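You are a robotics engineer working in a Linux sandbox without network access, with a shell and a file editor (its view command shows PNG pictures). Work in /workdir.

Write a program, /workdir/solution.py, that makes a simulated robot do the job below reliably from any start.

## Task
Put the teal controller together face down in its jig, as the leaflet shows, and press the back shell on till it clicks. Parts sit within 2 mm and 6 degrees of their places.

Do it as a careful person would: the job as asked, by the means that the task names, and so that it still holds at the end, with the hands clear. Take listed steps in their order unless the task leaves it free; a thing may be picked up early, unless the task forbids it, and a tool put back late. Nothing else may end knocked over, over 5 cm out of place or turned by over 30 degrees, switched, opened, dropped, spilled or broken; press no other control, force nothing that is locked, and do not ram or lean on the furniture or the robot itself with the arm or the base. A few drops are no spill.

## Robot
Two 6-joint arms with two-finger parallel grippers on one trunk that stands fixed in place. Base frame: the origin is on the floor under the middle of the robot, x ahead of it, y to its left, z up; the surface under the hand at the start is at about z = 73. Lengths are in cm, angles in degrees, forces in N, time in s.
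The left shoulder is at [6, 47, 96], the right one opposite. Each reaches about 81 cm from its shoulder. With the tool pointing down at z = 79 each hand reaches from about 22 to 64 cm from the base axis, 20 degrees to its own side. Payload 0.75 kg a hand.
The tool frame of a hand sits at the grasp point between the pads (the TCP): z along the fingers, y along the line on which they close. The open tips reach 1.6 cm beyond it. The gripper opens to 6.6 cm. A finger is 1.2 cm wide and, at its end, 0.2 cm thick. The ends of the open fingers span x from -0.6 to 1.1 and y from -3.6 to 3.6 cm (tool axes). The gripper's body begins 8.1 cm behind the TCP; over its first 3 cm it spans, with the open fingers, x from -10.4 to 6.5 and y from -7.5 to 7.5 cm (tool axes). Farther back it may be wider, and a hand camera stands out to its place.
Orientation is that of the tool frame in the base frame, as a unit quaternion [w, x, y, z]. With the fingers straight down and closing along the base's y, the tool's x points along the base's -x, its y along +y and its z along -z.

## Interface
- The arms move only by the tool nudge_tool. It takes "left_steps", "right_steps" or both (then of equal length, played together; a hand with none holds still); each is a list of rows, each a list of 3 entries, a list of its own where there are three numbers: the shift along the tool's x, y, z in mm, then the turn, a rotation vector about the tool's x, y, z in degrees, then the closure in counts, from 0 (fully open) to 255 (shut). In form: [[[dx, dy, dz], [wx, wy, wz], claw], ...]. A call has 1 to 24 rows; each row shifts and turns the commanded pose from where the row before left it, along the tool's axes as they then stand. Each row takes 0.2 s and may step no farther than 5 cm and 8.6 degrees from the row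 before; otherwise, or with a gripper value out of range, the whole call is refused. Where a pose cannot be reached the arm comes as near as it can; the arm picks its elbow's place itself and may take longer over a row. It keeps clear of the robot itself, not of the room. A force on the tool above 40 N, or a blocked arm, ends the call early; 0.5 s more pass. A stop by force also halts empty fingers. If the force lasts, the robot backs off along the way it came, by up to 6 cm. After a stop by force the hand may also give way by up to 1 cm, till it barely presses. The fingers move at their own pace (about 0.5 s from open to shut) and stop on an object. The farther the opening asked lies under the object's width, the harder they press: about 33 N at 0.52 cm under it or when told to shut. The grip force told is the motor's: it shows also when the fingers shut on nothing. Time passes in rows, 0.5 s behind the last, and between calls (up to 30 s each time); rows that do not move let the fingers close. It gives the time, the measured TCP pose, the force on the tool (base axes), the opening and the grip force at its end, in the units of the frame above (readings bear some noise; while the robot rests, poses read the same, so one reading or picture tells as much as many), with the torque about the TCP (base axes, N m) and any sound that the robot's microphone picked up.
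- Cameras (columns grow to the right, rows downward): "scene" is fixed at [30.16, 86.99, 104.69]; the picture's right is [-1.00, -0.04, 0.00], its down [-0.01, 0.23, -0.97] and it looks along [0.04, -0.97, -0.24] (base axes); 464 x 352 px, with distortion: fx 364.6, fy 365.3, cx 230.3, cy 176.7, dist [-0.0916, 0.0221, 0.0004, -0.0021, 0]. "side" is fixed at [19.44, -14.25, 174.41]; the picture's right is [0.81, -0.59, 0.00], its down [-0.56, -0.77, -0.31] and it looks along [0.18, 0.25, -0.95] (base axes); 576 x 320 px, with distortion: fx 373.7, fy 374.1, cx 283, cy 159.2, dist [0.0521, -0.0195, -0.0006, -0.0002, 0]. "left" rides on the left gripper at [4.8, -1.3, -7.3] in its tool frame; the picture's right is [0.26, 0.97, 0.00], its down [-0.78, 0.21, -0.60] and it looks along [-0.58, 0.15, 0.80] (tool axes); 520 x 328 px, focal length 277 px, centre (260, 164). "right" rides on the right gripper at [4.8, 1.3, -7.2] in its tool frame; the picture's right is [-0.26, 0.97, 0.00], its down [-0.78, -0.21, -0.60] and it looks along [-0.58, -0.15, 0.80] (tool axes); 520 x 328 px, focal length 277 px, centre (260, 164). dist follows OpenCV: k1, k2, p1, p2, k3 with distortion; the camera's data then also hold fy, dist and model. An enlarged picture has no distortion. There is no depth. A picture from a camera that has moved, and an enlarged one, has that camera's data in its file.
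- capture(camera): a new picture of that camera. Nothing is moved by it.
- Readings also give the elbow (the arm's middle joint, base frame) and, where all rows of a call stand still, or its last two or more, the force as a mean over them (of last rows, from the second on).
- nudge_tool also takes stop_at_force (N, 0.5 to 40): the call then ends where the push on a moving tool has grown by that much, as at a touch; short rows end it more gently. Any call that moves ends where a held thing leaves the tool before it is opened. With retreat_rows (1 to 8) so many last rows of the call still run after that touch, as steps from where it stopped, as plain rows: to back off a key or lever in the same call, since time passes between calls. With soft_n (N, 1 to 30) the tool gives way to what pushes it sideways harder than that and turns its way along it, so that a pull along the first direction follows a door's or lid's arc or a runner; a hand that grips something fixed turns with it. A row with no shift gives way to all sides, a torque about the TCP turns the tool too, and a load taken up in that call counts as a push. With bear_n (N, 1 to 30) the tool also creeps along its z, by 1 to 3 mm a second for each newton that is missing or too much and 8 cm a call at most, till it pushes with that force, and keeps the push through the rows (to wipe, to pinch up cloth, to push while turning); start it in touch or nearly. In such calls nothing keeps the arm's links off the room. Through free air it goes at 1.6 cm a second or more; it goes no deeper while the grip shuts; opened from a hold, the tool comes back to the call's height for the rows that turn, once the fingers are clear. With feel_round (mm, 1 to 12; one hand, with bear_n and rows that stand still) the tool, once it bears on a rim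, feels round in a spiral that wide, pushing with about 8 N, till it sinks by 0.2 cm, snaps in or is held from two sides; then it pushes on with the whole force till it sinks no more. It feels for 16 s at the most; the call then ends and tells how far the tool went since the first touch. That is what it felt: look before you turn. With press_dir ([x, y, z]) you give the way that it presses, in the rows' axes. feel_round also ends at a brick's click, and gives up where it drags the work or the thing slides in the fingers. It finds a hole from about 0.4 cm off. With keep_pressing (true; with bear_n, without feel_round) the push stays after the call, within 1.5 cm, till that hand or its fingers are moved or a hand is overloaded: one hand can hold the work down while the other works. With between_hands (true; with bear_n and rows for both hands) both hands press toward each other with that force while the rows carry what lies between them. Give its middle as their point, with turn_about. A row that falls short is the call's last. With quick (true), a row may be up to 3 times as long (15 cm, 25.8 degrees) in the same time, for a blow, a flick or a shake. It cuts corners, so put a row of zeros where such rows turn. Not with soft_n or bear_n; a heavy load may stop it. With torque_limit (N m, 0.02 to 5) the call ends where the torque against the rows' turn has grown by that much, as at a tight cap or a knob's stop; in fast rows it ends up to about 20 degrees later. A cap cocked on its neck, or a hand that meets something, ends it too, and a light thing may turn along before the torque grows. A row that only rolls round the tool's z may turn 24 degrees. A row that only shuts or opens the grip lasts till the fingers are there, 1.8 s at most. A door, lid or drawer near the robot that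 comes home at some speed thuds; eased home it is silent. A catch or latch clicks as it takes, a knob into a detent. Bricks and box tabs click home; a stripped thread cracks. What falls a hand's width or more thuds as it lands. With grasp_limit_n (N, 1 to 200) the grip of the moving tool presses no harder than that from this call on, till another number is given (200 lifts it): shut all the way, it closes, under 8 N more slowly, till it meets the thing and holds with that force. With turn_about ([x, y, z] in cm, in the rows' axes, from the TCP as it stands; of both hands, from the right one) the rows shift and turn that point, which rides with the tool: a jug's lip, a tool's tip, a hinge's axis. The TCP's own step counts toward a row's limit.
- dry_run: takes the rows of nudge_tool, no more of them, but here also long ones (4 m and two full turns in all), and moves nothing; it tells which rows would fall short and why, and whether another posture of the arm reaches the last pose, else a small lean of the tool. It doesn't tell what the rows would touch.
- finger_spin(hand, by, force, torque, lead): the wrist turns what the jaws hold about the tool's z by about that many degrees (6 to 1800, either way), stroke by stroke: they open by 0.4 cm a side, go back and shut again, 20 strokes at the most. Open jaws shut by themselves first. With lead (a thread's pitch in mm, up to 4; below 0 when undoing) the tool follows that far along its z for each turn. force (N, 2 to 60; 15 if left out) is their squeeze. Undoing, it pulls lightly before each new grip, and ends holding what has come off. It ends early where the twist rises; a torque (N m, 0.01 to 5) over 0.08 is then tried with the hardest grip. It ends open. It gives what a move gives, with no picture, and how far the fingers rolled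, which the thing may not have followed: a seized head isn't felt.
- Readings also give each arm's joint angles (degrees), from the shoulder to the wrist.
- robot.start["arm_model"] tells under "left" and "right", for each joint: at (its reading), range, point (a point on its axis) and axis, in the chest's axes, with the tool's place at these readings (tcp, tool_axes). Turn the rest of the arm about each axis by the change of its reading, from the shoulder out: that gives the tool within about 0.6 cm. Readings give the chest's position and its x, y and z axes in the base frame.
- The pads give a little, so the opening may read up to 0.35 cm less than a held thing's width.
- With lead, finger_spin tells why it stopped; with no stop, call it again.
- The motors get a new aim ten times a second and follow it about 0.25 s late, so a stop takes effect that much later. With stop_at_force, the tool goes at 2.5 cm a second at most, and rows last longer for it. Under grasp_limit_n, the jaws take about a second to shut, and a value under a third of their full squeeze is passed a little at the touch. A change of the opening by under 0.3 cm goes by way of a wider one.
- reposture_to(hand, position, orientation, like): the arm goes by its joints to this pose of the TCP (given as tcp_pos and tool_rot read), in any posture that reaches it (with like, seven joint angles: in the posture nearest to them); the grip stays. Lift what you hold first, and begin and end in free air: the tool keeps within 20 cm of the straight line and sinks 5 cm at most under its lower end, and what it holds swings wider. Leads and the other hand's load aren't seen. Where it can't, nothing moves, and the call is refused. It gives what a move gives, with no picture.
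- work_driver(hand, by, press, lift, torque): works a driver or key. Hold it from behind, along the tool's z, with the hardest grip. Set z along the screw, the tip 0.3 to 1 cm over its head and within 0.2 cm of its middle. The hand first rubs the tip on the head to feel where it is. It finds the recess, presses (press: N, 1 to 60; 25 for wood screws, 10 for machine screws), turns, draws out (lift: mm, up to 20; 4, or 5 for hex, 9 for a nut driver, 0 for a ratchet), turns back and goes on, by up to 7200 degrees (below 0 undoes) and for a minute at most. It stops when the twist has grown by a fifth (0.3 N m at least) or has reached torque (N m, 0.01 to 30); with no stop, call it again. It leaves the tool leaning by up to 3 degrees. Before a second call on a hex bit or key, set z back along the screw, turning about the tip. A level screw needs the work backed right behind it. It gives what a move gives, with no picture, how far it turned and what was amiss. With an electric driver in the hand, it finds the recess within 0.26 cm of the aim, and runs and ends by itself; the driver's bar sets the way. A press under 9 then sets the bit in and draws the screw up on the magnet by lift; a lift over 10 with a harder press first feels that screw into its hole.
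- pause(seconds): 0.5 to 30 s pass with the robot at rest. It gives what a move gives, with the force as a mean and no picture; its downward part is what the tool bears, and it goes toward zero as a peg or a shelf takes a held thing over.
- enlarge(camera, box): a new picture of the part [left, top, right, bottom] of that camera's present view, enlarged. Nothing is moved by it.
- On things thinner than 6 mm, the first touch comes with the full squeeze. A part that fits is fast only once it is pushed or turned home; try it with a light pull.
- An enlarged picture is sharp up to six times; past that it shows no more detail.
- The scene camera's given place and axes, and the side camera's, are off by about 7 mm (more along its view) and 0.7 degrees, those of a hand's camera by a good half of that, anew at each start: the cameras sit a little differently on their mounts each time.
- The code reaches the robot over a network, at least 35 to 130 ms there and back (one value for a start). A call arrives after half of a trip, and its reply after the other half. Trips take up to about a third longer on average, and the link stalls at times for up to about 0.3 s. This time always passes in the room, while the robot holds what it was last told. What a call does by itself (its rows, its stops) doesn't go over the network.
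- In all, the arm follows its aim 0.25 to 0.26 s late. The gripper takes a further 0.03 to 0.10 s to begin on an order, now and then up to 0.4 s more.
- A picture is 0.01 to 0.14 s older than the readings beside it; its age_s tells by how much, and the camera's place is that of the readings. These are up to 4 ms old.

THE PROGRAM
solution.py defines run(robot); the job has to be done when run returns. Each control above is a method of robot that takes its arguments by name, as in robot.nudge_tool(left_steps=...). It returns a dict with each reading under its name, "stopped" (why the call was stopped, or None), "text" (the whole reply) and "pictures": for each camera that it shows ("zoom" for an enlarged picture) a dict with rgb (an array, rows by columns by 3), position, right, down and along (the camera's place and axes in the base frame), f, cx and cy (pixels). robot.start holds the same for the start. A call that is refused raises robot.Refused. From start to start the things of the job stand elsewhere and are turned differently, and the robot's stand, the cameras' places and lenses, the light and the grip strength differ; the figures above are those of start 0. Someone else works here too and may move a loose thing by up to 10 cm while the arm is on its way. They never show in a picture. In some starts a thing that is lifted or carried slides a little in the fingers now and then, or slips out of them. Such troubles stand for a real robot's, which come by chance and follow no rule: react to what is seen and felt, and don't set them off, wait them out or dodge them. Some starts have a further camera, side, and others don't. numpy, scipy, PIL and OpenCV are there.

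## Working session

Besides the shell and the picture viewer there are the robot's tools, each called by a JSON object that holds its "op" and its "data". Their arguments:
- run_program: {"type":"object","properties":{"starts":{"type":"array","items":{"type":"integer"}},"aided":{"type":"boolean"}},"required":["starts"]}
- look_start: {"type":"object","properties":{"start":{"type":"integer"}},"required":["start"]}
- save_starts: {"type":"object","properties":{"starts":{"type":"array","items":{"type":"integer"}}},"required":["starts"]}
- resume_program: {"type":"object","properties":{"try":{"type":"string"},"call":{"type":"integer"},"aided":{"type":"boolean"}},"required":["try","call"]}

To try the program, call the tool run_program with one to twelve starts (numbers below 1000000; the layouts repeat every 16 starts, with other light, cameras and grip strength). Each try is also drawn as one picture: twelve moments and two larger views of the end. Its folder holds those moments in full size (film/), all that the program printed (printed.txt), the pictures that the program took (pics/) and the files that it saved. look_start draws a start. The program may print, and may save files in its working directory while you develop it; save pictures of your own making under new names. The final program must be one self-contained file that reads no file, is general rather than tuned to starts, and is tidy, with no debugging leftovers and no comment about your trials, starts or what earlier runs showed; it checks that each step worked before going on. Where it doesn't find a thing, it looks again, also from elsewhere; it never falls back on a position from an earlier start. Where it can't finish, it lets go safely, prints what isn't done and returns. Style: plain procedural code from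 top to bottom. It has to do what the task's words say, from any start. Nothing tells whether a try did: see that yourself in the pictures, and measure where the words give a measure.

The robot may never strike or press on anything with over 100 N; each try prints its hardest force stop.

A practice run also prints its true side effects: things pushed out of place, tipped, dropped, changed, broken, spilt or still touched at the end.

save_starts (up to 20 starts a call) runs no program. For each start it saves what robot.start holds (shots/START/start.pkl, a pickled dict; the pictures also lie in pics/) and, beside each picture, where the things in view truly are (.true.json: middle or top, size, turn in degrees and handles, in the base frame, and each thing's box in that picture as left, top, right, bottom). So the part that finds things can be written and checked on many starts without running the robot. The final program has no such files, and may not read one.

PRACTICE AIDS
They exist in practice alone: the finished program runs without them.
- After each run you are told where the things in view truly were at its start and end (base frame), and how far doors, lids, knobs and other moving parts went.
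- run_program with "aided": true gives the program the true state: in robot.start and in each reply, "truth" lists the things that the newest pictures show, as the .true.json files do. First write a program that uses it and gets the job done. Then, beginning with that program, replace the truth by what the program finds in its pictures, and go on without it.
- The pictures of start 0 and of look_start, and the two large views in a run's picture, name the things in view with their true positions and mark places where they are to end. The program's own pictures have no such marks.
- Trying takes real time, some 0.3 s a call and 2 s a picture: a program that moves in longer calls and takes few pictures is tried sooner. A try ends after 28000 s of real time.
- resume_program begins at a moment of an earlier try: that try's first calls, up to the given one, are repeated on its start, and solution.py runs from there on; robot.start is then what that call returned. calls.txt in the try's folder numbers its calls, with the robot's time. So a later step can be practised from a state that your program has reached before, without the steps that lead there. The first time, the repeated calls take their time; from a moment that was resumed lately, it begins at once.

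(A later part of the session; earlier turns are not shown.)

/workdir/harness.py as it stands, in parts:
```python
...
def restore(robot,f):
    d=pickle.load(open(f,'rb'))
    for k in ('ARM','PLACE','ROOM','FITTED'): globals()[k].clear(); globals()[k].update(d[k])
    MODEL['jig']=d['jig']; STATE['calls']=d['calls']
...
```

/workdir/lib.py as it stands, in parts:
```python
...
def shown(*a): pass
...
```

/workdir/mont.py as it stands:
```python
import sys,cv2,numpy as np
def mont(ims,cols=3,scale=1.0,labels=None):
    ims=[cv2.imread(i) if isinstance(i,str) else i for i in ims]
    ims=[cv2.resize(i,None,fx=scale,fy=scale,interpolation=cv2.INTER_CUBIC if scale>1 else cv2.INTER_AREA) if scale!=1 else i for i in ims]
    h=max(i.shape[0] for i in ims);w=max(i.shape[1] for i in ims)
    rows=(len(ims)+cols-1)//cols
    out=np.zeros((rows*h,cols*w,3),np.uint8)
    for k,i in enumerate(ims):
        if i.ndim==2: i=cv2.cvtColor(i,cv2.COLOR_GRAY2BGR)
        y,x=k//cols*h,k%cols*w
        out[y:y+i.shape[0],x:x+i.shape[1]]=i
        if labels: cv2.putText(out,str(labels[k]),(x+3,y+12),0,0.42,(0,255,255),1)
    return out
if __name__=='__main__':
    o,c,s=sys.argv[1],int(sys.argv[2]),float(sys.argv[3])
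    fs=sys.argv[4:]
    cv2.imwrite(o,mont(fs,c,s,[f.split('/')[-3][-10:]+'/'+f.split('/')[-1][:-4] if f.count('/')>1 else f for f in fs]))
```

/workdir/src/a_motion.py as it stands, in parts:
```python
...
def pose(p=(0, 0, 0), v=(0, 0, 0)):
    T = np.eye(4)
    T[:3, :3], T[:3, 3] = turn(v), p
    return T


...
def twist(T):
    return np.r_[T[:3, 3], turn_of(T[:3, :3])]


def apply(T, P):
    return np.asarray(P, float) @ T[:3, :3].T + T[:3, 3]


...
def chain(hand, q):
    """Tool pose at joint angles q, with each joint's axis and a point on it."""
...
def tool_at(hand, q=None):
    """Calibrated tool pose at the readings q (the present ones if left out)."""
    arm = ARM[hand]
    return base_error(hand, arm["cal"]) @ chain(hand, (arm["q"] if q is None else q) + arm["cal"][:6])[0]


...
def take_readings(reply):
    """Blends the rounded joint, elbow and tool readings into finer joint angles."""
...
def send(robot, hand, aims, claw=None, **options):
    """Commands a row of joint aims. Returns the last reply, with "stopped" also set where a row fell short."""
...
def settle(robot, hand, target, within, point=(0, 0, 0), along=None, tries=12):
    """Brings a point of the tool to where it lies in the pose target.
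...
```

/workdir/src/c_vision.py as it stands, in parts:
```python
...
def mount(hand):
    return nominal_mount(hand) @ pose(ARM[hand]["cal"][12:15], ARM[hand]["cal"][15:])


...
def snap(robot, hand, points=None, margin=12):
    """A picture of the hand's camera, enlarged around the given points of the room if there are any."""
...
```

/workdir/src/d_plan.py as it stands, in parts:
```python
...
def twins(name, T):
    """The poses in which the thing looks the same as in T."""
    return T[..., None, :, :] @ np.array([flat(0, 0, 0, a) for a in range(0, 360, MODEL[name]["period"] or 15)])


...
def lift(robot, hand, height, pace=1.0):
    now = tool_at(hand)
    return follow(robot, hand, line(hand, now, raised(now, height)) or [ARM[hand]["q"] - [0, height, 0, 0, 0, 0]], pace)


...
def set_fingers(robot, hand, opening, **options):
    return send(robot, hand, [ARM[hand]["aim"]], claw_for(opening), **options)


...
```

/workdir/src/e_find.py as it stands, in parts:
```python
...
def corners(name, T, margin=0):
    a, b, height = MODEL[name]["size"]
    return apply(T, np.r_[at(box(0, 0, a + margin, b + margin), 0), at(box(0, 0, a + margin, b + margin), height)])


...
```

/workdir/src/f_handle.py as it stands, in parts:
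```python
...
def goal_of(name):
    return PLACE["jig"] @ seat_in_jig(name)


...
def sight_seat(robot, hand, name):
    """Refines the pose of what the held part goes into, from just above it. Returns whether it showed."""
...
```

```bash
cd /workdir; sed -n '/surveyed/,$p' runs/019_start0/log.txt | grep -v '^   #' | sed 's/ next.*\] yaw/ yaw/; s/ 0\.[0-9]s$//' | tr -s ' ' | cut -c1-130
```

```text
 178.5 c71 CHECKPOINT surveyed
 178.5 c71 PLAN front 0.1 left lean 15 5.8 None
 187.9 c73 see#13 front l r1.5 q 0.94 seen 0.85 paint 0.98 share 0.85 yaw 0.4 tilt(true) 0 z 0.06
 191.0 c76 settled 3 worst 0.7
 191.0 c77 see#14 front l r0.6 q 0.94 seen 0.85 paint 0.97 share 0.83 yaw 0.5 tilt(true) 0 z 0.09
 201.5 c89 settled 12 worst 5.9
 202.7 c90 shut 5.71 19.4 grip error [-0.34 0. -0.35 0.28 0.39 0.1 ]
 203.9 c92 see#15 front l r0.3 q 0.94 seen 0.85 paint 0.96 share 0.78 yaw 12.6 tilt 0.8 
 203.9 c92 held change [-0.01 -0.03 0.04 -0.02 0.15 -0.08] opening 5.71
 219.2 c96 see#16 front l r0.3 q 0.93 seen 0.84 paint 0.74 share 0.78 yaw -89.1 tilt 0.9 
 219.2 c96 held change [ 0.01 -0. -0. -0.03 0.06 -0.01] opening 5.71
 219.2 c97 see#17 jig l r2.0 q 0.79 seen 0.83 paint 1.00 share 0.32 yaw -89.7 tilt 0.6 
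 219.2 c97 jig change [-0. -0.03 0.04 0.5 -0.02 0.13]
 226.5 c103 settled 5 worst 2.6
 226.5 c103 CHECKPOINT over front
 226.5 c104 see#18 front l r0.3 q 0.93 seen 0.84 paint 0.71 share 0.78 yaw -89.4 tilt 0.8 
 226.5 c104 held change [ 0. 0. 0. 0.27 -0.2 -0.01] opening 5.71
 226.5 c105 see#19 seat change [-0.01 0.02 0.04 -0.06 0.12 -0.06] seen 0.82 share 0.20
 239.0 c120 settled 15 worst 3.2
 239.0 c120 before [ 0.07 0.18 0.29 -0.42 0.21 -0.01]
 240.0 c121 after [ 0.08 0.09 -0.26 -0.67 0.48 -0.15] [-8.9 6.7 1.9]
 241.0 c122 down [ 0.11 0.08 -0.72 -0.75 0.56 -0.05] [-6.3 6. 4.1]
 241.0 c123 see#20 front l r0.3 q 0.93 seen 0.84 paint 0.70 share 0.78 yaw -89.8 tilt 0.8 
 241.0 c123 held change [ 0. -0. 0. -0.1 0.06 -0.01] opening 5.71
 241.0 c124 see#21 seat change [ 0.02 0.02 -0.01 -0.01 0.07 -0.04] seen 0.80 share 0.27
 241.0 c124 release at [ 0.08 0.06 -0.71 -0.87 0.57 -0.01]
 244.3 c127 see#22 jig l r2.0 q 0.65 seen 0.56 paint 1.00 share 0.75 yaw 0.1 tilt(true) 0 z 0.02
 244.3 c127 jig change [-0.63 -0. -0.05 -0.44 -0.32 -0.07]
 244.3 c128 see#23 front l r0.4 q 0.94 seen 0.85 paint 0.66 share 0.89 yaw 0.3 tilt(true) 0 z 0.03
 244.3 c128 SEATED front [0.7 0.04 0.11 0.29 0.39 0.12]
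 244.3 c128 PLAN front 0.1 left lean 20 5.8 None
 246.4 c130 see#24 front l r1.5 q 0.93 seen 0.84 paint 0.71 share 0.90 yaw 0.3 tilt(true) 0 z 0.05
 247.7 c131 settled 1 worst 0.5
 247.7 c132 see#25 front l r0.6 q 0.94 seen 0.85 paint 0.72 share 0.85 yaw 0.2 tilt(true) 0 z 0.04
 257.8 c144 settled 12 worst 1.7
 258.8 c145 shut 5.71 18.1 grip error [-0.08 0. -0.07 0.65 -1.15 0.28]
 260.2 c147 see#26 front l r0.3 q 0.93 seen 0.84 paint 0.73 share 0.76 yaw -89.3 tilt 0.9 
 260.2 c147 held change [ 0.02 -0.03 0.02 -0.06 -0.18 0.31] opening 5.71
 263.8 c149 see#27 front l r0.3 q 0.94 seen 0.85 paint 0.67 share 0.76 yaw -89.8 tilt 0.5 
 263.8 c149 held change [ 0. -0. -0.01 -0.08 0.05 -0.05] opening 5.71
 263.8 c150 see#28 jig l r2.0 q 0.85 seen 0.83 paint 0.59 share 0.39 yaw -89.8 tilt 0.5 
 263.8 c150 jig change [0.63 0.03 0.03 0.48 0.21 0.02]
 267.6 c152 settled 1 worst 0.8
 267.6 c152 CHECKPOINT over front
 267.6 c153 see#29 front l r0.3 q 0.93 seen 0.84 paint 0.74 share 0.76 yaw -89.8 tilt 0.6 
 267.6 c153 held change [-0. 0. 0. 0.04 -0.04 0.05] opening 5.71
 267.6 c154 see#30 seat change [-0.01 -0.05 0.02 0.02 0.04 -0.05] seen 0.85 share 0.06
 270.4 c157 settled 3 worst 0.5
 270.4 c157 before [ 0.03 0.06 0.22 0.15 0.17 -0.29]
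 271.6 c158 after [-0.09 -0.03 -0.25 -0.25 0.45 0.02] [-2.4 2.4 1.7]
 272.6 c159 down [-0.04 -0.01 -0.66 -0.34 0.34 0.14] [-3.3 2.3 2.7]
 272.6 c160 see#31 front l r0.3 q 0.93 seen 0.84 paint 0.72 share 0.76 yaw -89.8 tilt 0.4 
 272.6 c160 held change [-0. -0. 0. -0.18 -0.03 -0.04] opening 5.71
 272.6 c161 see#32 seat change [0.01 0.03 0. 0.05 0.06 0.09] seen 0.83 share 0.24
 272.6 c161 release at [-0.04 -0.03 -0.7 -0.59 0.29 0.04]
 276.1 c164 see#33 jig l r2.0 q 0.56 seen 0.47 paint 0.91 share 0.73 yaw -1.0 tilt(true) 0 z 0.14
 276.1 c165 see#34 front l r0.4 q 0.94 seen 0.85 paint 0.67 share 0.84 yaw 0.2 tilt(true) 0 z 0.03
 276.1 c165 SEATED front [-0.03 -0.03 0.06 0.23 0.05 -0.03]
 276.1 c165 CHECKPOINT done front
 276.1 c165 PLAN key 0.7 left lean -20 2.9 None
 280.4 c167 see#35 key l r1.5 q 0.82 seen 0.73 paint 1.00 share 1.00 yaw -8.8 tilt(true) 0 z 0.01
 280.4 c168 see#36 key l r1.5 q 0.80 seen 0.71 paint 1.00 share 1.00 yaw -9.7 tilt(true) 0 z 0.03
 280.4 c168 lies otherwise [ 0.06 -0.03 -0.05 15.29 0. 42.02]
 280.4 c168 PLAN key 0.7 left lean -20 2.9 None
 292.1 c171 see#37 key l r1.5 q 0.85 seen 0.76 paint 0.92 share 1.00 yaw 1.2 tilt(true) 0 z 0.07
 296.3 c175 settled 4 worst 1.0
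 296.3 c176 see#38 key l r0.6 q 0.87 seen 0.78 paint 1.00 share 1.00 yaw 0.1 tilt(true) 0 z 0.04
 302.1 c182 settled 6 worst 0.8
 303.7 c183 shut 2.81 12.6 grip error [-0.06 -0.04 0.01 -1.21 0.65 -0.52]
 304.9 c185 see#39 key l r0.3 q 0.87 seen 0.78 paint 1.00 share 0.76 yaw -108.8 tilt 0.7 
 304.9 c185 held change [-0.01 -0.01 0.09 0.12 0.7 0.87] opening 2.81
 308.9 c187 see#40 key l r0.3 q 0.85 seen 0.76 paint 1.00 share 0.77 yaw -89.3 tilt 0.4 
 308.9 c187 held change [-0.02 -0.01 0.01 -0.11 0.26 0.97] opening 2.81
 308.9 c188 see#41 jig l r2.0 q 0.91 seen 0.85 paint 0.94 share 0.42 yaw -90.0 tilt 0.0 
 308.9 c188 jig change [ 0.02 0.03 0.04 -0.62 -0.16 -0.23]
 316.0 c194 settled 5 worst 1.4
 316.0 c194 CHECKPOINT over key
 316.0 c195 see#42 key l r0.3 q 0.88 seen 0.79 paint 0.74 share 0.76 yaw -90.6 tilt 0.2 
 316.0 c195 held change [ 0.03 0.01 -0.02 0.02 -0.35 -0.69] opening 2.81
 316.0 c196 see#43 seat change [-0.01 0.05 0.04 0.24 -0.06 0.09] seen 0.83 share 0.27
 316.0 c196 holder change [-0. -0.01 0.01 -0.07 -0.09 -0.06]
 328.6 c211 settled 15 worst 4.9
 328.6 c211 before [ 0.07 0.21 0.27 -0.75 1.51 -0.15]
 329.6 c212 after [ 0.07 0.25 0.08 -0.65 1.48 -0.14] [-4.1 4.3 4.1]
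 329.6 c213 see#44 key l r0.3 q 0.85 seen 0.76 paint 0.64 share 0.77 yaw -90.1 tilt 1.1 
 329.6 c213 held change [ 0. -0. 0.01 0.06 -0.18 0.08] opening 2.81
 329.6 c214 see#45 seat change [ 0.03 0.02 -0. 0.01 0.13 -0.01] seen 0.82 share 0.28
 329.6 c214 holder change [ 0. -0.01 0.01 -0.07 -0.07 0.08]
 329.6 c214 blocked at [ 0.06 0.25 0.12 -0.48 1.17 -0.12]
 331.8 c216 see#46 key l r0.3 q 0.87 seen 0.78 paint 0.63 share 0.77 yaw -89.8 tilt 0.9 
 331.8 c216 held change [-0.01 0. -0. -0.05 0.18 0.12] opening 2.81
 331.8 c217 see#47 seat change [-0.01 0. -0.01 0.14 0.09 -0.02] seen 0.82 share 0.28
 331.8 c217 holder change [ 0. -0.01 0.01 -0.14 -0.09 0.01]
 337.9 c224 settled 7 worst 0.9
 337.9 c224 before [ 0.08 0.05 0.33 0.24 -0.02 -0.06]
 339.3 c225 after [-0.04 -0.04 -0.25 -0.08 0.32 -0.02] [-6. 6.4 2.5]
 340.1 c226 down [-0.12 -0.11 -0.42 -0.33 0.52 0.18] [-6.7 6.5 3.4]
 340.1 c227 see#48 key l r0.3 q 0.68 seen 0.67 paint 0.05 share 0.78 yaw -87.4 tilt 0.9 
 340.1 c228 see#49 key l r1.5 q 0.56 seen 0.47 paint 1.00 share 0.93 yaw -74.6 tilt 3.9 
 340.1 c229 see#50 seat change [ 0.07 0.08 -0.02 0.14 0.13 -0.39] seen 0.78 share 0.28
 340.1 c229 holder change [ 0.01 -0. 0. -0.05 -0.05 0.24]
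 340.1 c229 release at [-0.14 -0.15 -0.38 -0.4 0.34 0.38]
 344.4 c232 see#51 jig l r2.0 q 0.87 seen 0.78 paint 0.87 share 0.44 yaw -0.1 tilt(true) 0 z 0.16
 344.4 c232 jig change [-0.09 -0.07 0.02 -0.59 0.12 0.02]
 344.4 c233 see#52 key l r0.4 q 0.94 seen 0.85 paint 1.00 share 0.70 yaw 0.2 tilt(true) 0 z 0.17
 344.4 c233 SEATED key [-0.02 -0.05 0.07 0.42 0.13 0.28]
 344.4 c233 CHECKPOINT done key
 344.4 c233 PLAN purple 0.0 left lean 15 1.4 None
 353.0 c236 see#53 purple l r1.5 q 0.91 seen 0.82 paint 1.00 share 1.00 yaw -0.0 tilt(true) 0 z 0.06
 355.8 c239 settled 3 worst 0.4
 355.8 c240 see#54 purple l r0.6 q 0.89 seen 0.80 paint 1.00 share 1.00 yaw 0.0 tilt(true) 0 z -0.01
 357.8 c242 settled 2 worst 0.9
 359.8 c243 shut 1.28 10.8 grip error [-0.07 0. 0.11 0.11 -0.11 -0.33]
 361.0 c245 see#55 purple l r0.3 q 0.84 seen 0.75 paint 1.00 share 0.50 yaw 53.5 tilt 6.8 
 361.0 c245 held change [ 0.12 0.12 0.09 4.75 -5.27 2.39] opening 1.25
 365.0 c247 see#56 purple l r0.3 q 0.86 seen 0.77 paint 1.00 share 0.48 yaw 75.4 tilt 3.0 
 365.0 c247 held change [ 0.05 -0.05 0.01 -2.59 -2.74 0.2 ] opening 1.25
 365.0 c248 see#57 jig l r2.0 q 0.91 seen 0.82 paint 0.70 share 0.47 yaw -89.8 tilt 0.4 
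 365.0 c248 jig change [ 0. -0.03 -0.13 0.07 -0.05 0.28]
 370.8 c252 settled 3 worst 0.7
 370.8 c252 CHECKPOINT over purple
 370.8 c253 see#58 purple l r0.3 q 0.88 seen 0.79 paint 1.00 share 0.49 yaw 76.5 tilt 1.8 
 370.8 c253 held change [ 0.01 -0.03 0.03 -1.16 -0.75 1.27] opening 1.25
 370.8 c254 see#59 seat change [-0.05 -0. 0.04 -0.12 0.09 0.07] seen 0.80 share 0.18
 370.8 c254 holder change [ 0.01 0. 0.04 0.01 0.05 -0.1 ]
 383.6 c269 settled 15 worst 2.1
 383.6 c269 before [-0.01 -0.11 0.18 -0.45 -1.98 0.24]
 385.2 c270 after [-0.05 -0.1 -0.05 -0.18 -1.97 0.25] [-3.5 3.3 3.1]
 385.2 c271 see#60 purple l r0.3 q 0.90 seen 0.81 paint 1.00 share 0.50 yaw 74.3 tilt 3.6 
 385.2 c271 held change [ 0.03 -0.02 -0.01 -0.95 -1.52 -1.12] opening 1.25
 385.2 c272 see#61 seat change [ 0.06 0. -0.02 -0.22 -0.1 0.08] seen 0.79 share 0.18
 385.2 c272 holder change [0.02 0.01 0.02 0.01 0.02 0.07]
 385.2 c272 blocked at [ 0.07 -0.1 -0.07 -1.32 -3.65 -1.01]
 387.4 c274 see#62 purple l r0.3 q 0.89 seen 0.80 paint 1.00 share 0.47 yaw 74.6 tilt 6.1 
 387.4 c274 held change [ 0.04 -0.04 -0.01 -1.77 -2.06 0.12] opening 1.25
 387.4 c275 see#63 seat change [-0.06 -0.05 0. 0.49 0.12 -0.9 ] seen 0.68 share 0.18
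 387.4 c275 holder change [-0.02 -0.02 0. -0.07 0.48 -0.32]
 399.9 c290 settled 15 worst 5.3
 399.9 c290 before [-0.14 -0.24 0.42 0.97 -0.86 -0.87]
 400.9 c291 after [-0.16 -0.31 0.38 1.19 -0.78 -1.08] [-11.4 10.9 9.4]
 400.9 c292 see#64 purple l r0.3 q 0.89 seen 0.80 paint 1.00 share 0.45 yaw 73.0 tilt 3.0 
 400.9 c292 held change [ 0.02 -0.01 0. 0.13 -1.06 0.09] opening 1.25
 400.9 c293 see#65 seat change [ 0.06 0.09 -0.05 -0.21 -0.05 0.8 ] seen 0.82 share 0.18
 400.9 c293 holder change [ 0.02 0.02 0.03 -0.02 -0.02 0.19]
 400.9 c293 blocked at [-0.08 -0.24 0.42 1.03 -2.02 -1.98]
 403.1 c295 see#66 purple l r0.3 q 0.83 seen 0.74 paint 1.00 share 0.45 yaw 70.5 tilt 2.8 
 403.1 c295 held change [-0. -0.03 0.03 -1.09 -0.21 -2.14] opening 1.25
 403.1 c296 see#67 seat change [-0.07 0.02 -0.01 -0.45 0.07 0.45] seen 0.76 share 0.18
 403.1 c296 holder change [-0.01 0.02 0.04 0.1 0.32 0.11]
 415.9 c311 settled 15 worst 3.3
 415.9 c311 before [-0.09 0. 0.17 0.8 -2.47 -0.76]
 416.9 c312 after [-0.05 0.09 -0.1 1.24 -2.54 -0.74] [-6.4 5.3 4.4]
 416.9 c313 see#68 purple l r0.3 q 0.88 seen 0.79 paint 1.00 share 0.51 yaw 76.0 tilt 8.6 
 416.9 c313 held change [ 0.05 0.1 -0.03 4.14 -2.37 1.33] opening 1.25
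 416.9 c314 see#69 seat change [ 0.06 -0.09 -0.07 0.5 -0.09 -0.86] seen 0.84 share 0.17
 416.9 c314 holder change [0.02 0. 0.02 0.02 0.04 0.05]
 416.9 c314 blocked at [ 0.09 0.13 -0.07 5.88 -4.83 1.48]
 418.9 c316 see#70 purple l r0.3 q 0.89 seen 0.80 paint 1.00 share 0.48 yaw 75.1 tilt 13.0 
 418.9 c316 held change [ 0.05 0.08 0.01 3.79 -2.41 -0.6 ] opening 1.25
 418.9 c317 see#71 seat change [ 0. -0.01 -0.01 0.21 -0.01 -0.07] seen 0.84 share 0.16
 418.9 c317 holder change [ 0.02 0.01 0.03 -0.03 -0.02 0.11]
 432.0 c332 settled 15 worst 1.4
 432.0 c332 before [-0.02 -0.05 0.21 0.15 -1.67 -0.09]
 433.2 c333 after [-0.01 0.06 -0.09 0.62 -1.61 0.11] [-5.6 3.9 5. ]
 433.2 c334 see#72 purple l r0.3 q 0.78 seen 0.69 paint 1.00 share 0.46 yaw 70.8 tilt 4.4 
 433.2 c334 held change [ 0.05 -0.04 0.2 1.4 -1.21 -4.13] opening 1.25
 433.2 c335 see#73 seat change [-0.01 0. -0.04 0.12 -0.13 0.02] seen 0.82 share 0.17
 433.2 c335 holder change [ 0.02 0.01 0.04 -0.01 -0.09 0.18]
 433.2 c335 blocked at [ 0.04 0.01 0.13 2.25 -2.92 -4.13]
 435.1 c337 see#74 purple l r0.3 q 0.80 seen 0.71 paint 1.00 share 0.45 yaw 71.2 tilt 5.3 
 435.1 c337 held change [-0.04 0.07 -0.05 1.68 0.43 0.1 ] opening 1.25
 435.1 c338 see#75 seat change [-0.02 -0.02 -0.01 0.09 -0.13 -0.09] seen 0.83 share 0.17
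 435.1 c338 holder change [ 0.02 0.01 0.04 -0.01 -0.04 0.16]
 448.4 c353 settled 15 worst 3.2
 448.4 c353 before [ 0.09 -0.07 0.12 -0.18 -0.17 0.32]
 449.6 c354 after [ 0.14 0.06 0. 0.3 -0.07 0.87] [-3.6 2.2 5.3]
 449.6 c355 see#76 purple l r0.3 q 0.84 seen 0.76 paint 1.00 share 0.44 yaw 80.0 tilt 2.2 
 449.6 c355 held change [ 0.02 -0.03 0.12 -0.87 -1.48 4.01] opening 1.25
 449.6 c356 see#77 seat change [-0.04 0.01 -0.06 0.3 -0.06 0.15] seen 0.82 share 0.18
 449.6 c356 holder change [ 0.02 0. 0.04 -0.01 -0.01 0.03]
 449.6 c356 blocked at [ 0.14 -0.01 0.13 -0.28 -1.58 4.68]
 451.5 c358 see#78 purple l r0.3 q 0.87 seen 0.79 paint 1.00 share 0.44 yaw 81.1 tilt 0.9 
 451.5 c358 held change [-0.03 0.05 -0.22 0.96 1.25 1.13] opening 1.25
 451.5 c359 see#79 seat change [-0.03 -0.02 -0.02 0.44 -0.08 -0.28] seen 0.83 share 0.17
 451.5 c359 holder change [ 0.02 0. 0.04 -0.02 0.01 0.14]
 464.4 c374 settled 15 worst 2.7
 464.4 c374 before [-0.08 -0.04 0.18 -1.75 -1. 1.26]
 465.7 c375 after [-0.05 0.02 -0.03 -1.25 -1.12 1.8 ] [-4.5 2.4 4.8]
 465.7 c376 see#80 purple l r0.3 q 0.73 seen 0.65 paint 1.00 share 0.45 yaw 74.4 tilt 3.3 
 465.7 c376 held change [ 0.06 -0.06 0.53 -1.43 1.6 -2.52] opening 1.25
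 465.7 c377 see#81 seat change [ 0.01 -0.01 -0.06 0.3 -0.12 -0.12] seen 0.83 share 0.17
 465.7 c377 holder change [ 0.01 -0. 0.04 -0.03 0.01 0.1 ]
 465.7 c377 blocked at [ 0.01 -0.02 0.53 -2.33 0.36 -0.74]
 467.6 c378 FAILED purple
 467.6 c378 END
```

```bash
cd /workdir; grep -A15 -E "c89 settled|c211 settled|c332 settled" runs/019_start0/log.txt | grep -E '^   #|settled' | tr -s ' ' | cut -c1-200; cd runs/019_start0/o; python3 ../../../mont.py ../../../v/a.png 3 .9 042.jpg 043.jpg 054.jpg 055.jpg 058.jpg 059.jpg 068.jpg 072.jpg 080.jpg
```

```text
 201.5 c89 settled 12 worst 5.9
 # miss [ -0.02 0.67 -23.92 -0.18 -0.99 0.14] q [ 24.81 26.69 115.32 -14.44 29.31 -125.05] change [ 0. 2.58 0. -1.7 -2.25 2.33] sag [ 0. -0.48 0.2 -0.48 -0.52 0.43]
 # miss [ 0. 1.12 -1.17 -0.05 -1.05 0.11] q [ 24.81 29.16 115.27 -15.67 26.99 -123.48] change [ 0. 0.14 0. -0.55 0. 0.9 ] sag [ 0. -0.43 0.2 -0.67 -0.49 0.67]
 # miss [-0.39 1.31 -1.03 -0.01 -1. 0.09] q [ 24.8 29.2 115.23 -15.7 26.93 -123.41] change [ 0. 0.14 0. -0.51 0. 0.81] sag [ 0. -0.37 0.2 -0.73 -0.49 0.73]
 # miss [-0.56 1.97 0.55 0.04 -0.97 0.13] q [ 24.84 29.39 115.21 -15.75 26.7 -123.37] change [ 0. 0. 0. -0.62 0.32 0.99] sag [ 0. -0.39 0.2 -0.79 -0.49 0.79]
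 # miss [-0.91 1.09 -0.09 -0.03 -0.87 -0.13] q [ 24.84 29.34 115.21 -16.19 26.83 -122.49] change [ 0. 0. 0. -0.13 0.27 0.13] sag [ 0. -0.39 0.2 -0.86 -0.41 0.83]
 # miss [-1.11 1.09 -0.46 -0.01 -0.85 -0.13] q [ 24.84 29.3 115.21 -16.19 26.83 -122.5 ] change [0. 0. 0. 0. 0.31 0. ] sag [ 0. -0.39 0.2 -0.92 -0.35 0.89]
 # miss [-1.32 1.16 -0.64 -0.07 -0.85 -0.11] q [ 24.86 29.31 115.14 -16.25 26.92 -122.47] change [0. 0. 0. 0. 0.36 0. ] sag [ 0. -0.39 0.2 -0.92 -0.29 0.89]
 # miss [-0.67 0.56 -0.93 -0.18 -1.07 -0.14] q [ 24.83 29.3 115.04 -15.97 27.31 -122.78] change [0. 0. 0. 0. 0.18 0. ] sag [ 0. -0.39 0.2 -0.92 -0.31 0.89]
 # miss [-0.89 0.53 -1.1 -0.17 -1.05 -0.14] q [ 24.82 29.29 115.03 -15.97 27.31 -122.79] change [0. 0.12 0. 0. 0. 0. ] sag [ 0. -0.39 0.2 -0.92 -0.25 0.89]
 # miss [-1.32 0.24 0.38 -0.38 -1.19 -0.1 ] q [ 24.84 29.56 114.76 -16.1 27.59 -122.79] change [ 0.29 0. 0. -0.85 0.39 1.41] sag [ 0. -0.46 0.2 -0.92 -0.25 0.89]
 # miss [-1.28 -0.01 -0.25 -0.8 -1.07 -0.2 ] q [ 25.12 29.57 114.68 -17.18 27.99 -121.49] change [0. 0. 0. 0.41 0.14 0. ] sag [ 0. -0.46 0.2 -0.83 -0.25 0.94]
 # miss [-1.27 0.62 -1.28 -0.71 -1.29 -0.47] q [ 25.13 29.56 114.38 -16.55 28.52 -121.57] change [ 0. -0.5 1.69 -1.9 -2.65 1.31] sag [ 0. -0.46 0.2 -0.92 -0.41 0.94]
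 328.6 c211 settled 15 worst 4.9
 # miss [-1.56 2.02 -1.94 -0.12 0.07 0.43] q [ 45.53 53.71 60.1 11.8 45.72 -17.78] change [0. 0.18 0. 0. 0.24 0.18] sag [ 0.27 -1.15 1.05 0.37 -0.79 0.14]
 # miss [ 4.03 0.51 0.98 -0.48 -0.49 0.47] q [ 45.55 54.02 60.01 11.98 46.27 -17.81] change [ 0. -0.09 0. -0.35 -0.24 0.67] sag [ 0.27 -1.2 1.05 0.37 -0.91 0.2 ]
 # miss [-2.75 3.25 -1.02 -0.21 -0.17 -0.06] q [ 45.56 54.01 59.67 11.61 46.06 -16.99] change [ 0. 0. 0. 0. 0.4 -0.38] sag [ 0.27 -1.26 1.05 0.37 -0.92 0.14]
 # miss [ 0.09 2.27 -0.96 -0.34 -0.27 0.05] q [ 45.59 53.98 59.68 11.61 46.29 -17.07] change [ 0. 0. 0. -0.2 0.15 0.16] sag [ 0.27 -1.26 1.05 0.37 -0.85 0.08]
 # miss [ 0.18 2.5 -1.04 -0.33 -0.27 0.06] q [ 45.6 53.98 59.67 11.62 46.29 -17.07] change [ 0. 0. 0. -0.22 0.16 0.18] sag [ 0.27 -1.26 1.05 0.31 -0.79 0.14]
 # miss [ 3.7 -2.46 -0.76 -0.7 -0.56 0.01] q [ 45.6 53.97 59.61 11.45 46.9 -16.86] change [ 0. 0.12 0. 0. -0.4 -0.3 ] sag [ 0.27 -1.26 1.05 0.29 -0.98 0.13]
 # miss [-2.93 3.62 -1.5 -0.26 -0.04 0.03] q [ 45.61 53.98 59.6 11.44 46.09 -16.97] change [ 0. 0.11 0. 0. 0.43 -0.31] sag [ 0.27 -1.2 1.05 0.29 -0.81 0.05]
 # miss [-1.98 1.89 -0.55 -0.5 -0.05 0.55] q [ 45.58 54.07 59.59 11.49 46.29 -17.66] change [0. 0. 0. 0. 0.24 0.49] sag [ 0.27 -1.14 1.05 0.29 -0.72 0.2 ]
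 # miss [ 3.73 -1.64 0.06 -0.72 -0.61 0.07] q [ 45.6 54.08 59.58 11.52 46.89 -16.98] change [ 0. 0. 0. -0.13 -0.35 0. ] sag [ 0.27 -1.14 1.05 0.29 -0.86 0.13]
 # miss [ 1.58 -0.16 -0.81 -0.67 -0.43 0.14] q [ 45.61 54.09 59.39 11.41 46.88 -17.01] change [ 0. 0.1 0. 0. -0.12 -0.31] sag [ 0.27 -1.14 1.05 0.28 -0.92 0.13]
 # miss [-0.95 3.45 0.61 -0.62 -0.19 0.61] q [ 45.62 54.3 59.38 11.51 46.49 -17.68] change [ 0. -0.11 0. -0.25 0.27 0.9 ] sag [ 0.27 -1.18 1.05 0.28 -0.81 0.27]
 # miss [ 1.5 1.87 -1.41 -0.71 -0.55 0.23] q [ 45.61 54.28 58.82 11.5 47.41 -17.1 ] change [ 0. 0.13 0. -0.26 0. 0.41] sag [ 0.27 -1.24 1.05 0.22 -1.05 0.4 ]
 # miss [-2.04 4.12 -1.39 -0.5 -0.4 -0.1 ] q [ 45.61 54.31 58.84 11.4 47. -16.68] change [ 0. 0.09 0. -0.18 0.4 0. ] sag [ 0.27 -1.18 1.05 0.16 -1.05 0.39]
 # miss [-2.08 3.62 -0.26 -0.72 -0.63 -0.06] q [ 45.59 54.61 58.42 11.4 47.51 -16.7 ] change [ 0. 0. 0. -0.14 0.36 0. ] sag [ 0.27 -1.27 1.05 0.1 -1.1 0.39]
 # miss [-0.11 1.73 -2.33 -0.95 -0.75 0.01] q [ 45.61 54.59 57.88 11.22 48.38 -16.58] change [ 0. 0.22 0. -0.12 0.13 0. ] sag [ 0.27 -1.27 1.05 0.12 -1.3 0.39]
 432.0 c332 settled 15 worst 1.4
 # miss [ 5.42 -4.35 1.91 -7.78 -6.49 -0.83] q [33.2 55.06 60.85 34.4 63.41 97.78] change [ -1.06 -5.78 12.84 7.54 -12.98 -12.96] sag [ 0.33 -1.09 1.19 0.42 -0.83 -0.36]
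 # miss [ -1.19 -20.23 0.6 -2.64 -0.47 -0.35] q [32.22 49.52 73.33 41.79 50.83 84.91] change [ 0. 0.31 0. 2.61 -0.53 -2.62] sag [ 0.29 -1.19 1.34 0.47 -0.99 -0.4 ]
 # miss [-0.67 -0.84 -0.47 -1.05 -0.12 -0.3 ] q [32.27 49.61 73.67 44.4 49.86 82.63] change [ 0. 0. 0. 0.13 0. -0.48] sag [ 0.29 -1.13 1.34 0.47 -0.81 -0.54]
 # miss [ 1.49 1.46 -0.04 -0.98 -0.06 0.01] q [32.33 49.67 73.67 44.52 49.9 82.21] change [ 0. 0. 0. -0.23 0. 0. ] sag [ 0.29 -1.13 1.34 0.48 -0.81 -0.56]
 # miss [ 1.51 1.18 -0.02 -1.03 0.1 0.22] q [32.35 49.66 73.68 44.41 49.88 82. ] change [ 0. 0. 0. -0.2 0. 0.15] sag [ 0.29 -1.13 1.34 0.43 -0.81 -0.56]
 # miss [ 1.47 0.91 -0.01 -1.03 0.1 0.22] q [32.35 49.65 73.68 44.41 49.89 82. ] change [ 0. 0. 0. -0.16 0. 0. ] sag [ 0.29 -1.13 1.34 0.37 -0.81 -0.5 ]
 # miss [ 0.86 -0.13 0.46 -1.32 0.24 0.26] q [32.44 49.64 73.68 43.9 49.78 82.31] change [0. 0. 0. 0. 0. 0.15] sag [ 0.29 -1.13 1.34 0.51 -0.81 -0.5 ]
 # miss [ 0.52 0.15 0.41 -1.33 0.26 0.18] q [32.46 49.62 73.7 43.89 49.7 82.41] change [0. 0. 0. 0. 0. 0.13] sag [ 0.29 -1.13 1.34 0.51 -0.81 -0.48]
 # miss [ 0.62 0.4 0.33 -1.32 0.26 0.18] q [32.47 49.61 73.69 43.89 49.7 82.41] change [0. 0. 0. 0. 0. 0.11] sag [ 0.29 -1.13 1.34 0.51 -0.81 -0.42]
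 # miss [ 0.9 0.5 0.23 -1.32 0.24 0.2 ] q [32.46 49.62 73.66 43.89 49.76 82.42] change [0. 0. 0. 0. 0. 0.05] sag [ 0.29 -1.13 1.34 0.51 -0.81 -0.36]
 # miss [ 0.56 0.72 0.16 -1.29 0.22 0.15] q [32.45 49.63 73.63 43.93 49.77 82.46] change [0. 0. 0. 0. 0. 0.05] sag [ 0.29 -1.13 1.34 0.51 -0.81 -0.3 ]
 # miss [ 0.87 0.94 0.15 -1.34 0.01 -0.14] q [32.47 49.64 73.61 43.89 49.79 82.93] change [ 0. 0. 0. -0.13 0. -0.23] sag [ 0.29 -1.13 1.34 0.51 -0.81 -0.47]
 # miss [ 0.17 1.26 0.09 -1.3 0.29 0.19] q [32.48 49.63 73.61 43.89 49.72 82.43] change [ 0. 0. 0. -0.14 0. 0.39] sag [ 0.29 -1.13 1.34 0.45 -0.81 -0.37]
 # miss [ 0.6 -3.09 0.83 -1.68 0.08 -0.06] q [32.48 49.61 73.66 43.34 49.81 83.19] change [ 0. 0. 0. 0.42 -0.14 -0.41] sag [ 0.29 -1.13 1.34 0.61 -0.81 -0.51]
 # miss [ 0.03 0.43 0.17 -1.38 0.23 0.05] q [32.48 49.61 73.63 43.77 49.7 82.7 ] change [0. 0. 0. 0. 0. 0.07] sag [ 0.29 -1.13 1.34 0.6 -0.83 -0.48]
```

View /workdir/v/a.png

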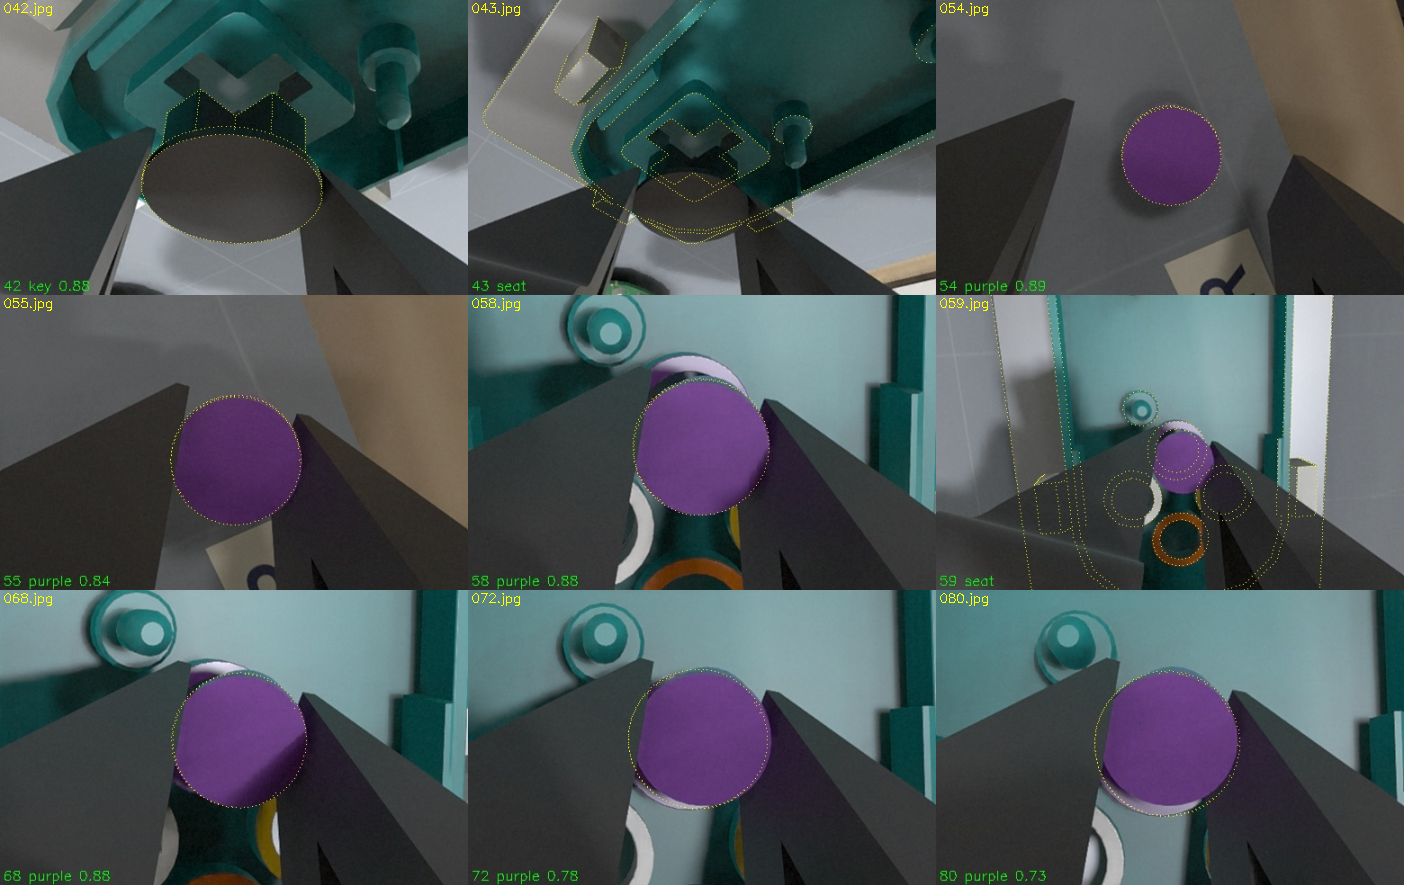

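```bash
cd /workdir; cat > exp.py <<'E'
def experiment(robot):
    restore(robot,'/workdir/runs/019_start0/cp252.pkl'); take_readings(robot.start)
    hand='left'; arm=ARM[hand]; name='purple'; entry=1.05
    g=[g for g in GRIPS[name] if abs(np.arcsin(g['pose'][2,0])/RAD-15)<1][0]
    H=inv(g['pose']); H[:3,3]+=apply(arm['held'],[0,0,1.15])-apply(H,[0,0,1.15]); arm['held']=H
    sight_seat(robot,hand,name)
    spin=min(twins(name,np.eye(4)),key=lambda s:norm(twist(inv(goal_of(name)@s)@tool_at(hand)@H)[3:]))
    def off(): return twist(inv(goal_of(name)@spin)@tool_at(hand)@H)-[0,0,entry,0,0,0]
    def pic():
        v=snap(robot,hand,corners(name,tool_at(hand)@H,.8)); shown(v,MODEL[name],inv(mount(hand))@H,'pic')
    set_fingers(robot,hand,0,grasp_limit_n=30)
    for k,(dx,dy,bear,fr) in enumerate([(.1,0,6,3),(0,.15,6,3),(-.15,0,6,3),(0,-.15,3,3),(.15,.15,3,4),(-.1,.1,10,2)]):
        settle(robot,hand,goal_of(name)@spin@pose((dx,dy,entry+.3))@inv(H),(.08,.15,2,3),H[:3,3],tries=4)
        log('TRY',dx,dy,bear,fr,'before',off())
        down=tool_at(hand)[:3,:3].T@[0,0,-1.]
        r=robot.nudge_tool(left_steps=[[[0,0,0],[0,0,0],255]]*2,bear_n=bear,feel_round=fr,press_dir=down.tolist()); take_readings(r)
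        log('after',off(),arm['force'],arm['opening'],[l for l in r['text'].split('\n') if ':' not in l[:25] or 'feel' in l or 'felt' in l])
        pic()
        r=robot.nudge_tool(left_steps=[[(-down*4).tolist(),[0,0,0],255]]*5); take_readings(r)
        log('lifted',off())
        arm['aim']=arm['q']+arm['sag']-[0,.82,0,0,0,0]; arm['sent']=chain(hand,arm['aim'])[0]
        pic(); sight_seat(robot,hand,name)
E
```

```text
(no output)
```

{"op": "resume_program", "data": {"try": "019_start0", "call": 252, "aided": true}}

```text
start 0: the program ran to its end; ended at 495 s after 56 calls; force stops 0; side effects: pad purple is still touched; picture: runs/020_start0/film.png
truly, at the start (base frame, cm): controller jig middle [47.0, 4.0, 74.5], turned -90.0 degrees; front shell middle [44.4, 31.7, 74.5], turned 12.0 degrees; orange pad button middle [35.9, -4.3, 74.2], turned -67.0 degrees; white pad button middle [31.4, 29.3, 74.2], turned 97.0 degrees; purple pad button middle [28.7, -2.8, 74.2], turned 150.0 degrees; yellow pad button middle [34.7, 34.8, 74.2], turned -3.0 degrees; direction key middle [29.8, 6.6, 74.2], turned 160.0 degrees; rubber key sheet middle [35.5, 6.0, 74.7], turned -94.0 degrees; main board middle [52.5, -15.5, 74.8], turned -97.0 degrees; pouch battery middle [47.5, -29.1, 74.0], turned 110.0 degrees; vibration motor middle [42.6, -21.5, 74.1], turned 112.0 degrees; back shell middle [31.0, -19.7, 74.5], turned -66.0 degrees; project mat middle [43.0, 4.0, 73.7], turned -90.0 degrees; controller leaflet middle [71.7, 10.6, 86.3], turned -93.0 degrees
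truly, at the end (base frame, cm): controller jig middle [46.2, 4.8, 74.5], turned -88.0 degrees; front shell middle [46.2, 4.9, 75.7], turned -88.0 degrees; white pad button middle [31.4, 29.3, 74.2], turned 97.0 degrees; purple pad button middle [46.1, 7.7, 75.7], turned 170.0 degrees; yellow pad button middle [34.7, 34.8, 74.2], turned -3.0 degrees; direction key middle [46.4, 0.9, 75.0], turned -178.0 degrees; rubber key sheet middle [35.5, 6.0, 74.7], turned -94.0 degrees; main board middle [52.5, -15.5, 74.8], turned -97.0 degrees; pouch battery middle [47.5, -29.1, 74.0], turned 110.0 degrees; vibration motor middle [42.6, -21.5, 74.1], turned 112.0 degrees; back shell middle [31.0, -19.7, 74.5], turned -66.0 degrees; project mat middle [43.0, 4.0, 73.7], turned -90.0 degrees; controller leaflet middle [71.7, 10.6, 86.3], turned -93.0 degrees
```

```bash
cd /workdir; cat runs/020_start0/log.txt | grep -v '^   #' | grep -v -E 'pic$|holder' | tr -s ' ' | cut -c1-420; cd runs/020_start0/o; python3 ../../../mont.py ../../../v/a.png 4 .6 002.jpg 003.jpg 005.jpg 006.jpg 008.jpg 009.jpg 011.jpg 012.jpg 014.jpg 015.jpg 017.jpg 018.jpg
```

```text
 370.8 c253 see#1 seat change [-0.04 -0.02 0.05 -0.07 0.06 0.11] seen 0.82 share 0.18
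 375.9 c258 settled 4 worst 1.2
 375.9 c258 TRY 0.1 0 6 3 before [ 0.16 -0.01 0.41 -1.67 1.68 1.07]
 393.9 c259 after [-0.01 -0.06 -0.34 -3.12 3.33 0.48] [-5.2 3.4 8.3] 1.22 ["left joints allow a turn about the tool's z of: [270.0, -70.0]", 'the left tool went since the first touch: [-0.28, 0.18, -0.36]']
 395.6 c261 lifted [ 0.18 0.16 -0.23 -2.64 2.96 1.14]
 395.6 c263 see#4 seat change [-0.19 -0.17 -0.07 0.4 0.01 0.45] seen 0.66 share 0.20
 399.3 c267 settled 4 worst 5.0
 399.3 c267 TRY 0 0.15 6 3 before [ 0.36 0.32 0.25 -0.34 0.76 0.87]
 417.3 c268 after [ 0.21 0.14 -0.45 -1. 1.25 0.68] [-7.4 5.8 7. ] 1.22 ["left joints allow a turn about the tool's z of: [280.0, -70.0]", 'the left tool went since the first touch: [0.05, -0.05, -0.04]']
 419.0 c270 lifted [ 0.33 0.36 -0.23 -0.21 0.7 1.08]
 419.0 c272 see#7 seat change [-0.17 -0.27 -0.12 -0.11 0.14 -0.12] seen 0.55 share 0.22
 422.7 c276 settled 4 worst 2.7
 422.7 c276 TRY -0.15 0 6 3 before [-0.06 0.19 0.12 -0.08 1.61 0.47]
 440.2 c277 STOPPED stopped in row 2 (left hand): it sank and bears again, or is held from two sides; the commanded pose is now the measured one
 440.2 c277 after [ 0.06 -0.02 -0.22 -1.91 2.84 0.83] [ 0.4 -0.7 1.6] 1.22 ["left joints allow a turn about the tool's z of: [280.0, -70.0]", 'the left tool went since the first touch: [0.06, 0.21, -0.34]', 'stopped in row 2 (left hand): it sank and bears again, or is held from two sides; the commanded pose is now the measured one']
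 441.9 c279 lifted [ 0.24 0.17 0.6 -1.34 2.59 0.87]
 441.9 c281 see#10 seat change [-0.16 -0.01 0.06 0.2 0.06 0.36] seen 0.83 share 0.22
 445.5 c285 settled 4 worst 1.3
 445.5 c285 TRY 0 -0.15 3 3 before [ 0.09 -0.11 0.34 -0.58 0.88 0.39]
 455.3 c286 STOPPED stopped in row 2 (left hand): it sank and bears again, or is held from two sides; the commanded pose is now the measured one
 455.3 c286 after [ 0.05 -0.06 -0.4 -0.77 0.91 -0.12] [-0.8 -0.1 3.2] 1.22 ["left joints allow a turn about the tool's z of: [280.0, -70.0]", 'the left tool went since the first touch: [-0.03, -0.02, -0.33]', 'stopped in row 2 (left hand): it sank and bears again, or is held from two sides; the commanded pose is now the measured one']
 457.0 c288 lifted [ 0.12 0.11 0.48 -0.07 0.74 0.05]
 457.0 c290 see#13 seat change [-0.03 -0.05 -0.08 0.51 0.08 -0.02] seen 0.63 share 0.21
 460.6 c294 settled 4 worst 1.4
 460.6 c294 TRY 0.15 0.15 3 4 before [ 0.25 0.21 0.4 0.77 0.32 -0.41]
 469.7 c295 STOPPED stopped in row 2 (left hand): it sank and bears again, or is held from two sides; the commanded pose is now the measured one
 469.7 c295 after [-0.01 -0.17 -0.21 -1.14 1.93 -0.08] [ 0.5 -0.5 1.1] 1.22 ["left joints allow a turn about the tool's z of: [280.0, -70.0]", 'the left tool went since the first touch: [0.06, -0.08, -0.38]', 'stopped in row 2 (left hand): it sank and bears again, or is held from two sides; the commanded pose is now the measured one']
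 471.4 c297 lifted [ 0.08 0.07 0.66 -0.34 1.64 0.03]
 471.4 c299 see#16 seat change [-0.04 -0.01 0.04 0.36 0.11 0.09] seen 0.61 share 0.21
 475.2 c303 settled 4 worst 2.2
 475.2 c303 TRY -0.1 0.1 10 2 before [ 0.01 -0.04 0.44 -0.59 0.25 0.58]
 493.4 c304 after [-0.06 -0.16 -0.27 -1.72 0.53 0.34] [-5.8 3.7 9.4] 1.22 ["left joints allow a turn about the tool's z of: [280.0, -60.0]", 'the left tool went since the first touch: [-0.03, 0.04, -0.03]']
 495.1 c306 lifted [ 0.13 0.14 -0.19 -0.83 -0.04 0.2 ]
 495.1 c308 see#19 seat change [-0.11 -0.17 0.11 0.21 0.2 0.61] seen 0.78 share 0.20
 495.1 c308 END
```

View /workdir/v/a.png

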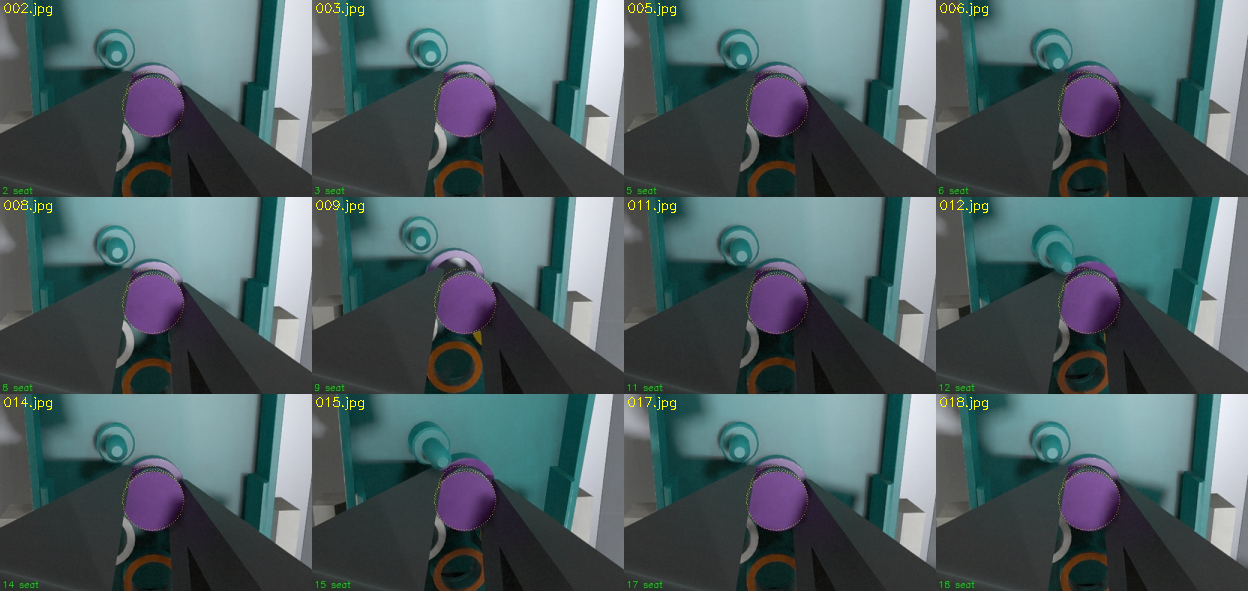

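```bash
cd /workdir; cat > exp.py <<'E'
def experiment(robot):
    restore(robot,'/workdir/runs/019_start0/cp252.pkl'); take_readings(robot.start)
    hand='left'; arm=ARM[hand]
    lift(robot,hand,3)
    rng=np.random.default_rng(0); rec=[]
    centre_=arm['q']+arm['sag']
    amp=np.array([.4,1.3,.7,.9,.9,.7])
    for rows in (1,4,12):
        for k in range(30):
            used=rng.random(6)<.5
            aim=np.where(used,centre_+amp*rng.uniform(-1,1,6),arm['aim'])
            a0,q0=arm['aim'].copy(),arm['q'].copy()
            send(robot,hand,[a0+(aim-a0)*(i+1)/rows for i in range(rows)])
            rec.append((rows,a0,q0,aim,arm['q'].copy(),STATE['t']))
    pickle.dump(rec,open('rec.pkl','wb'))
E
```

```text
(no output)
```

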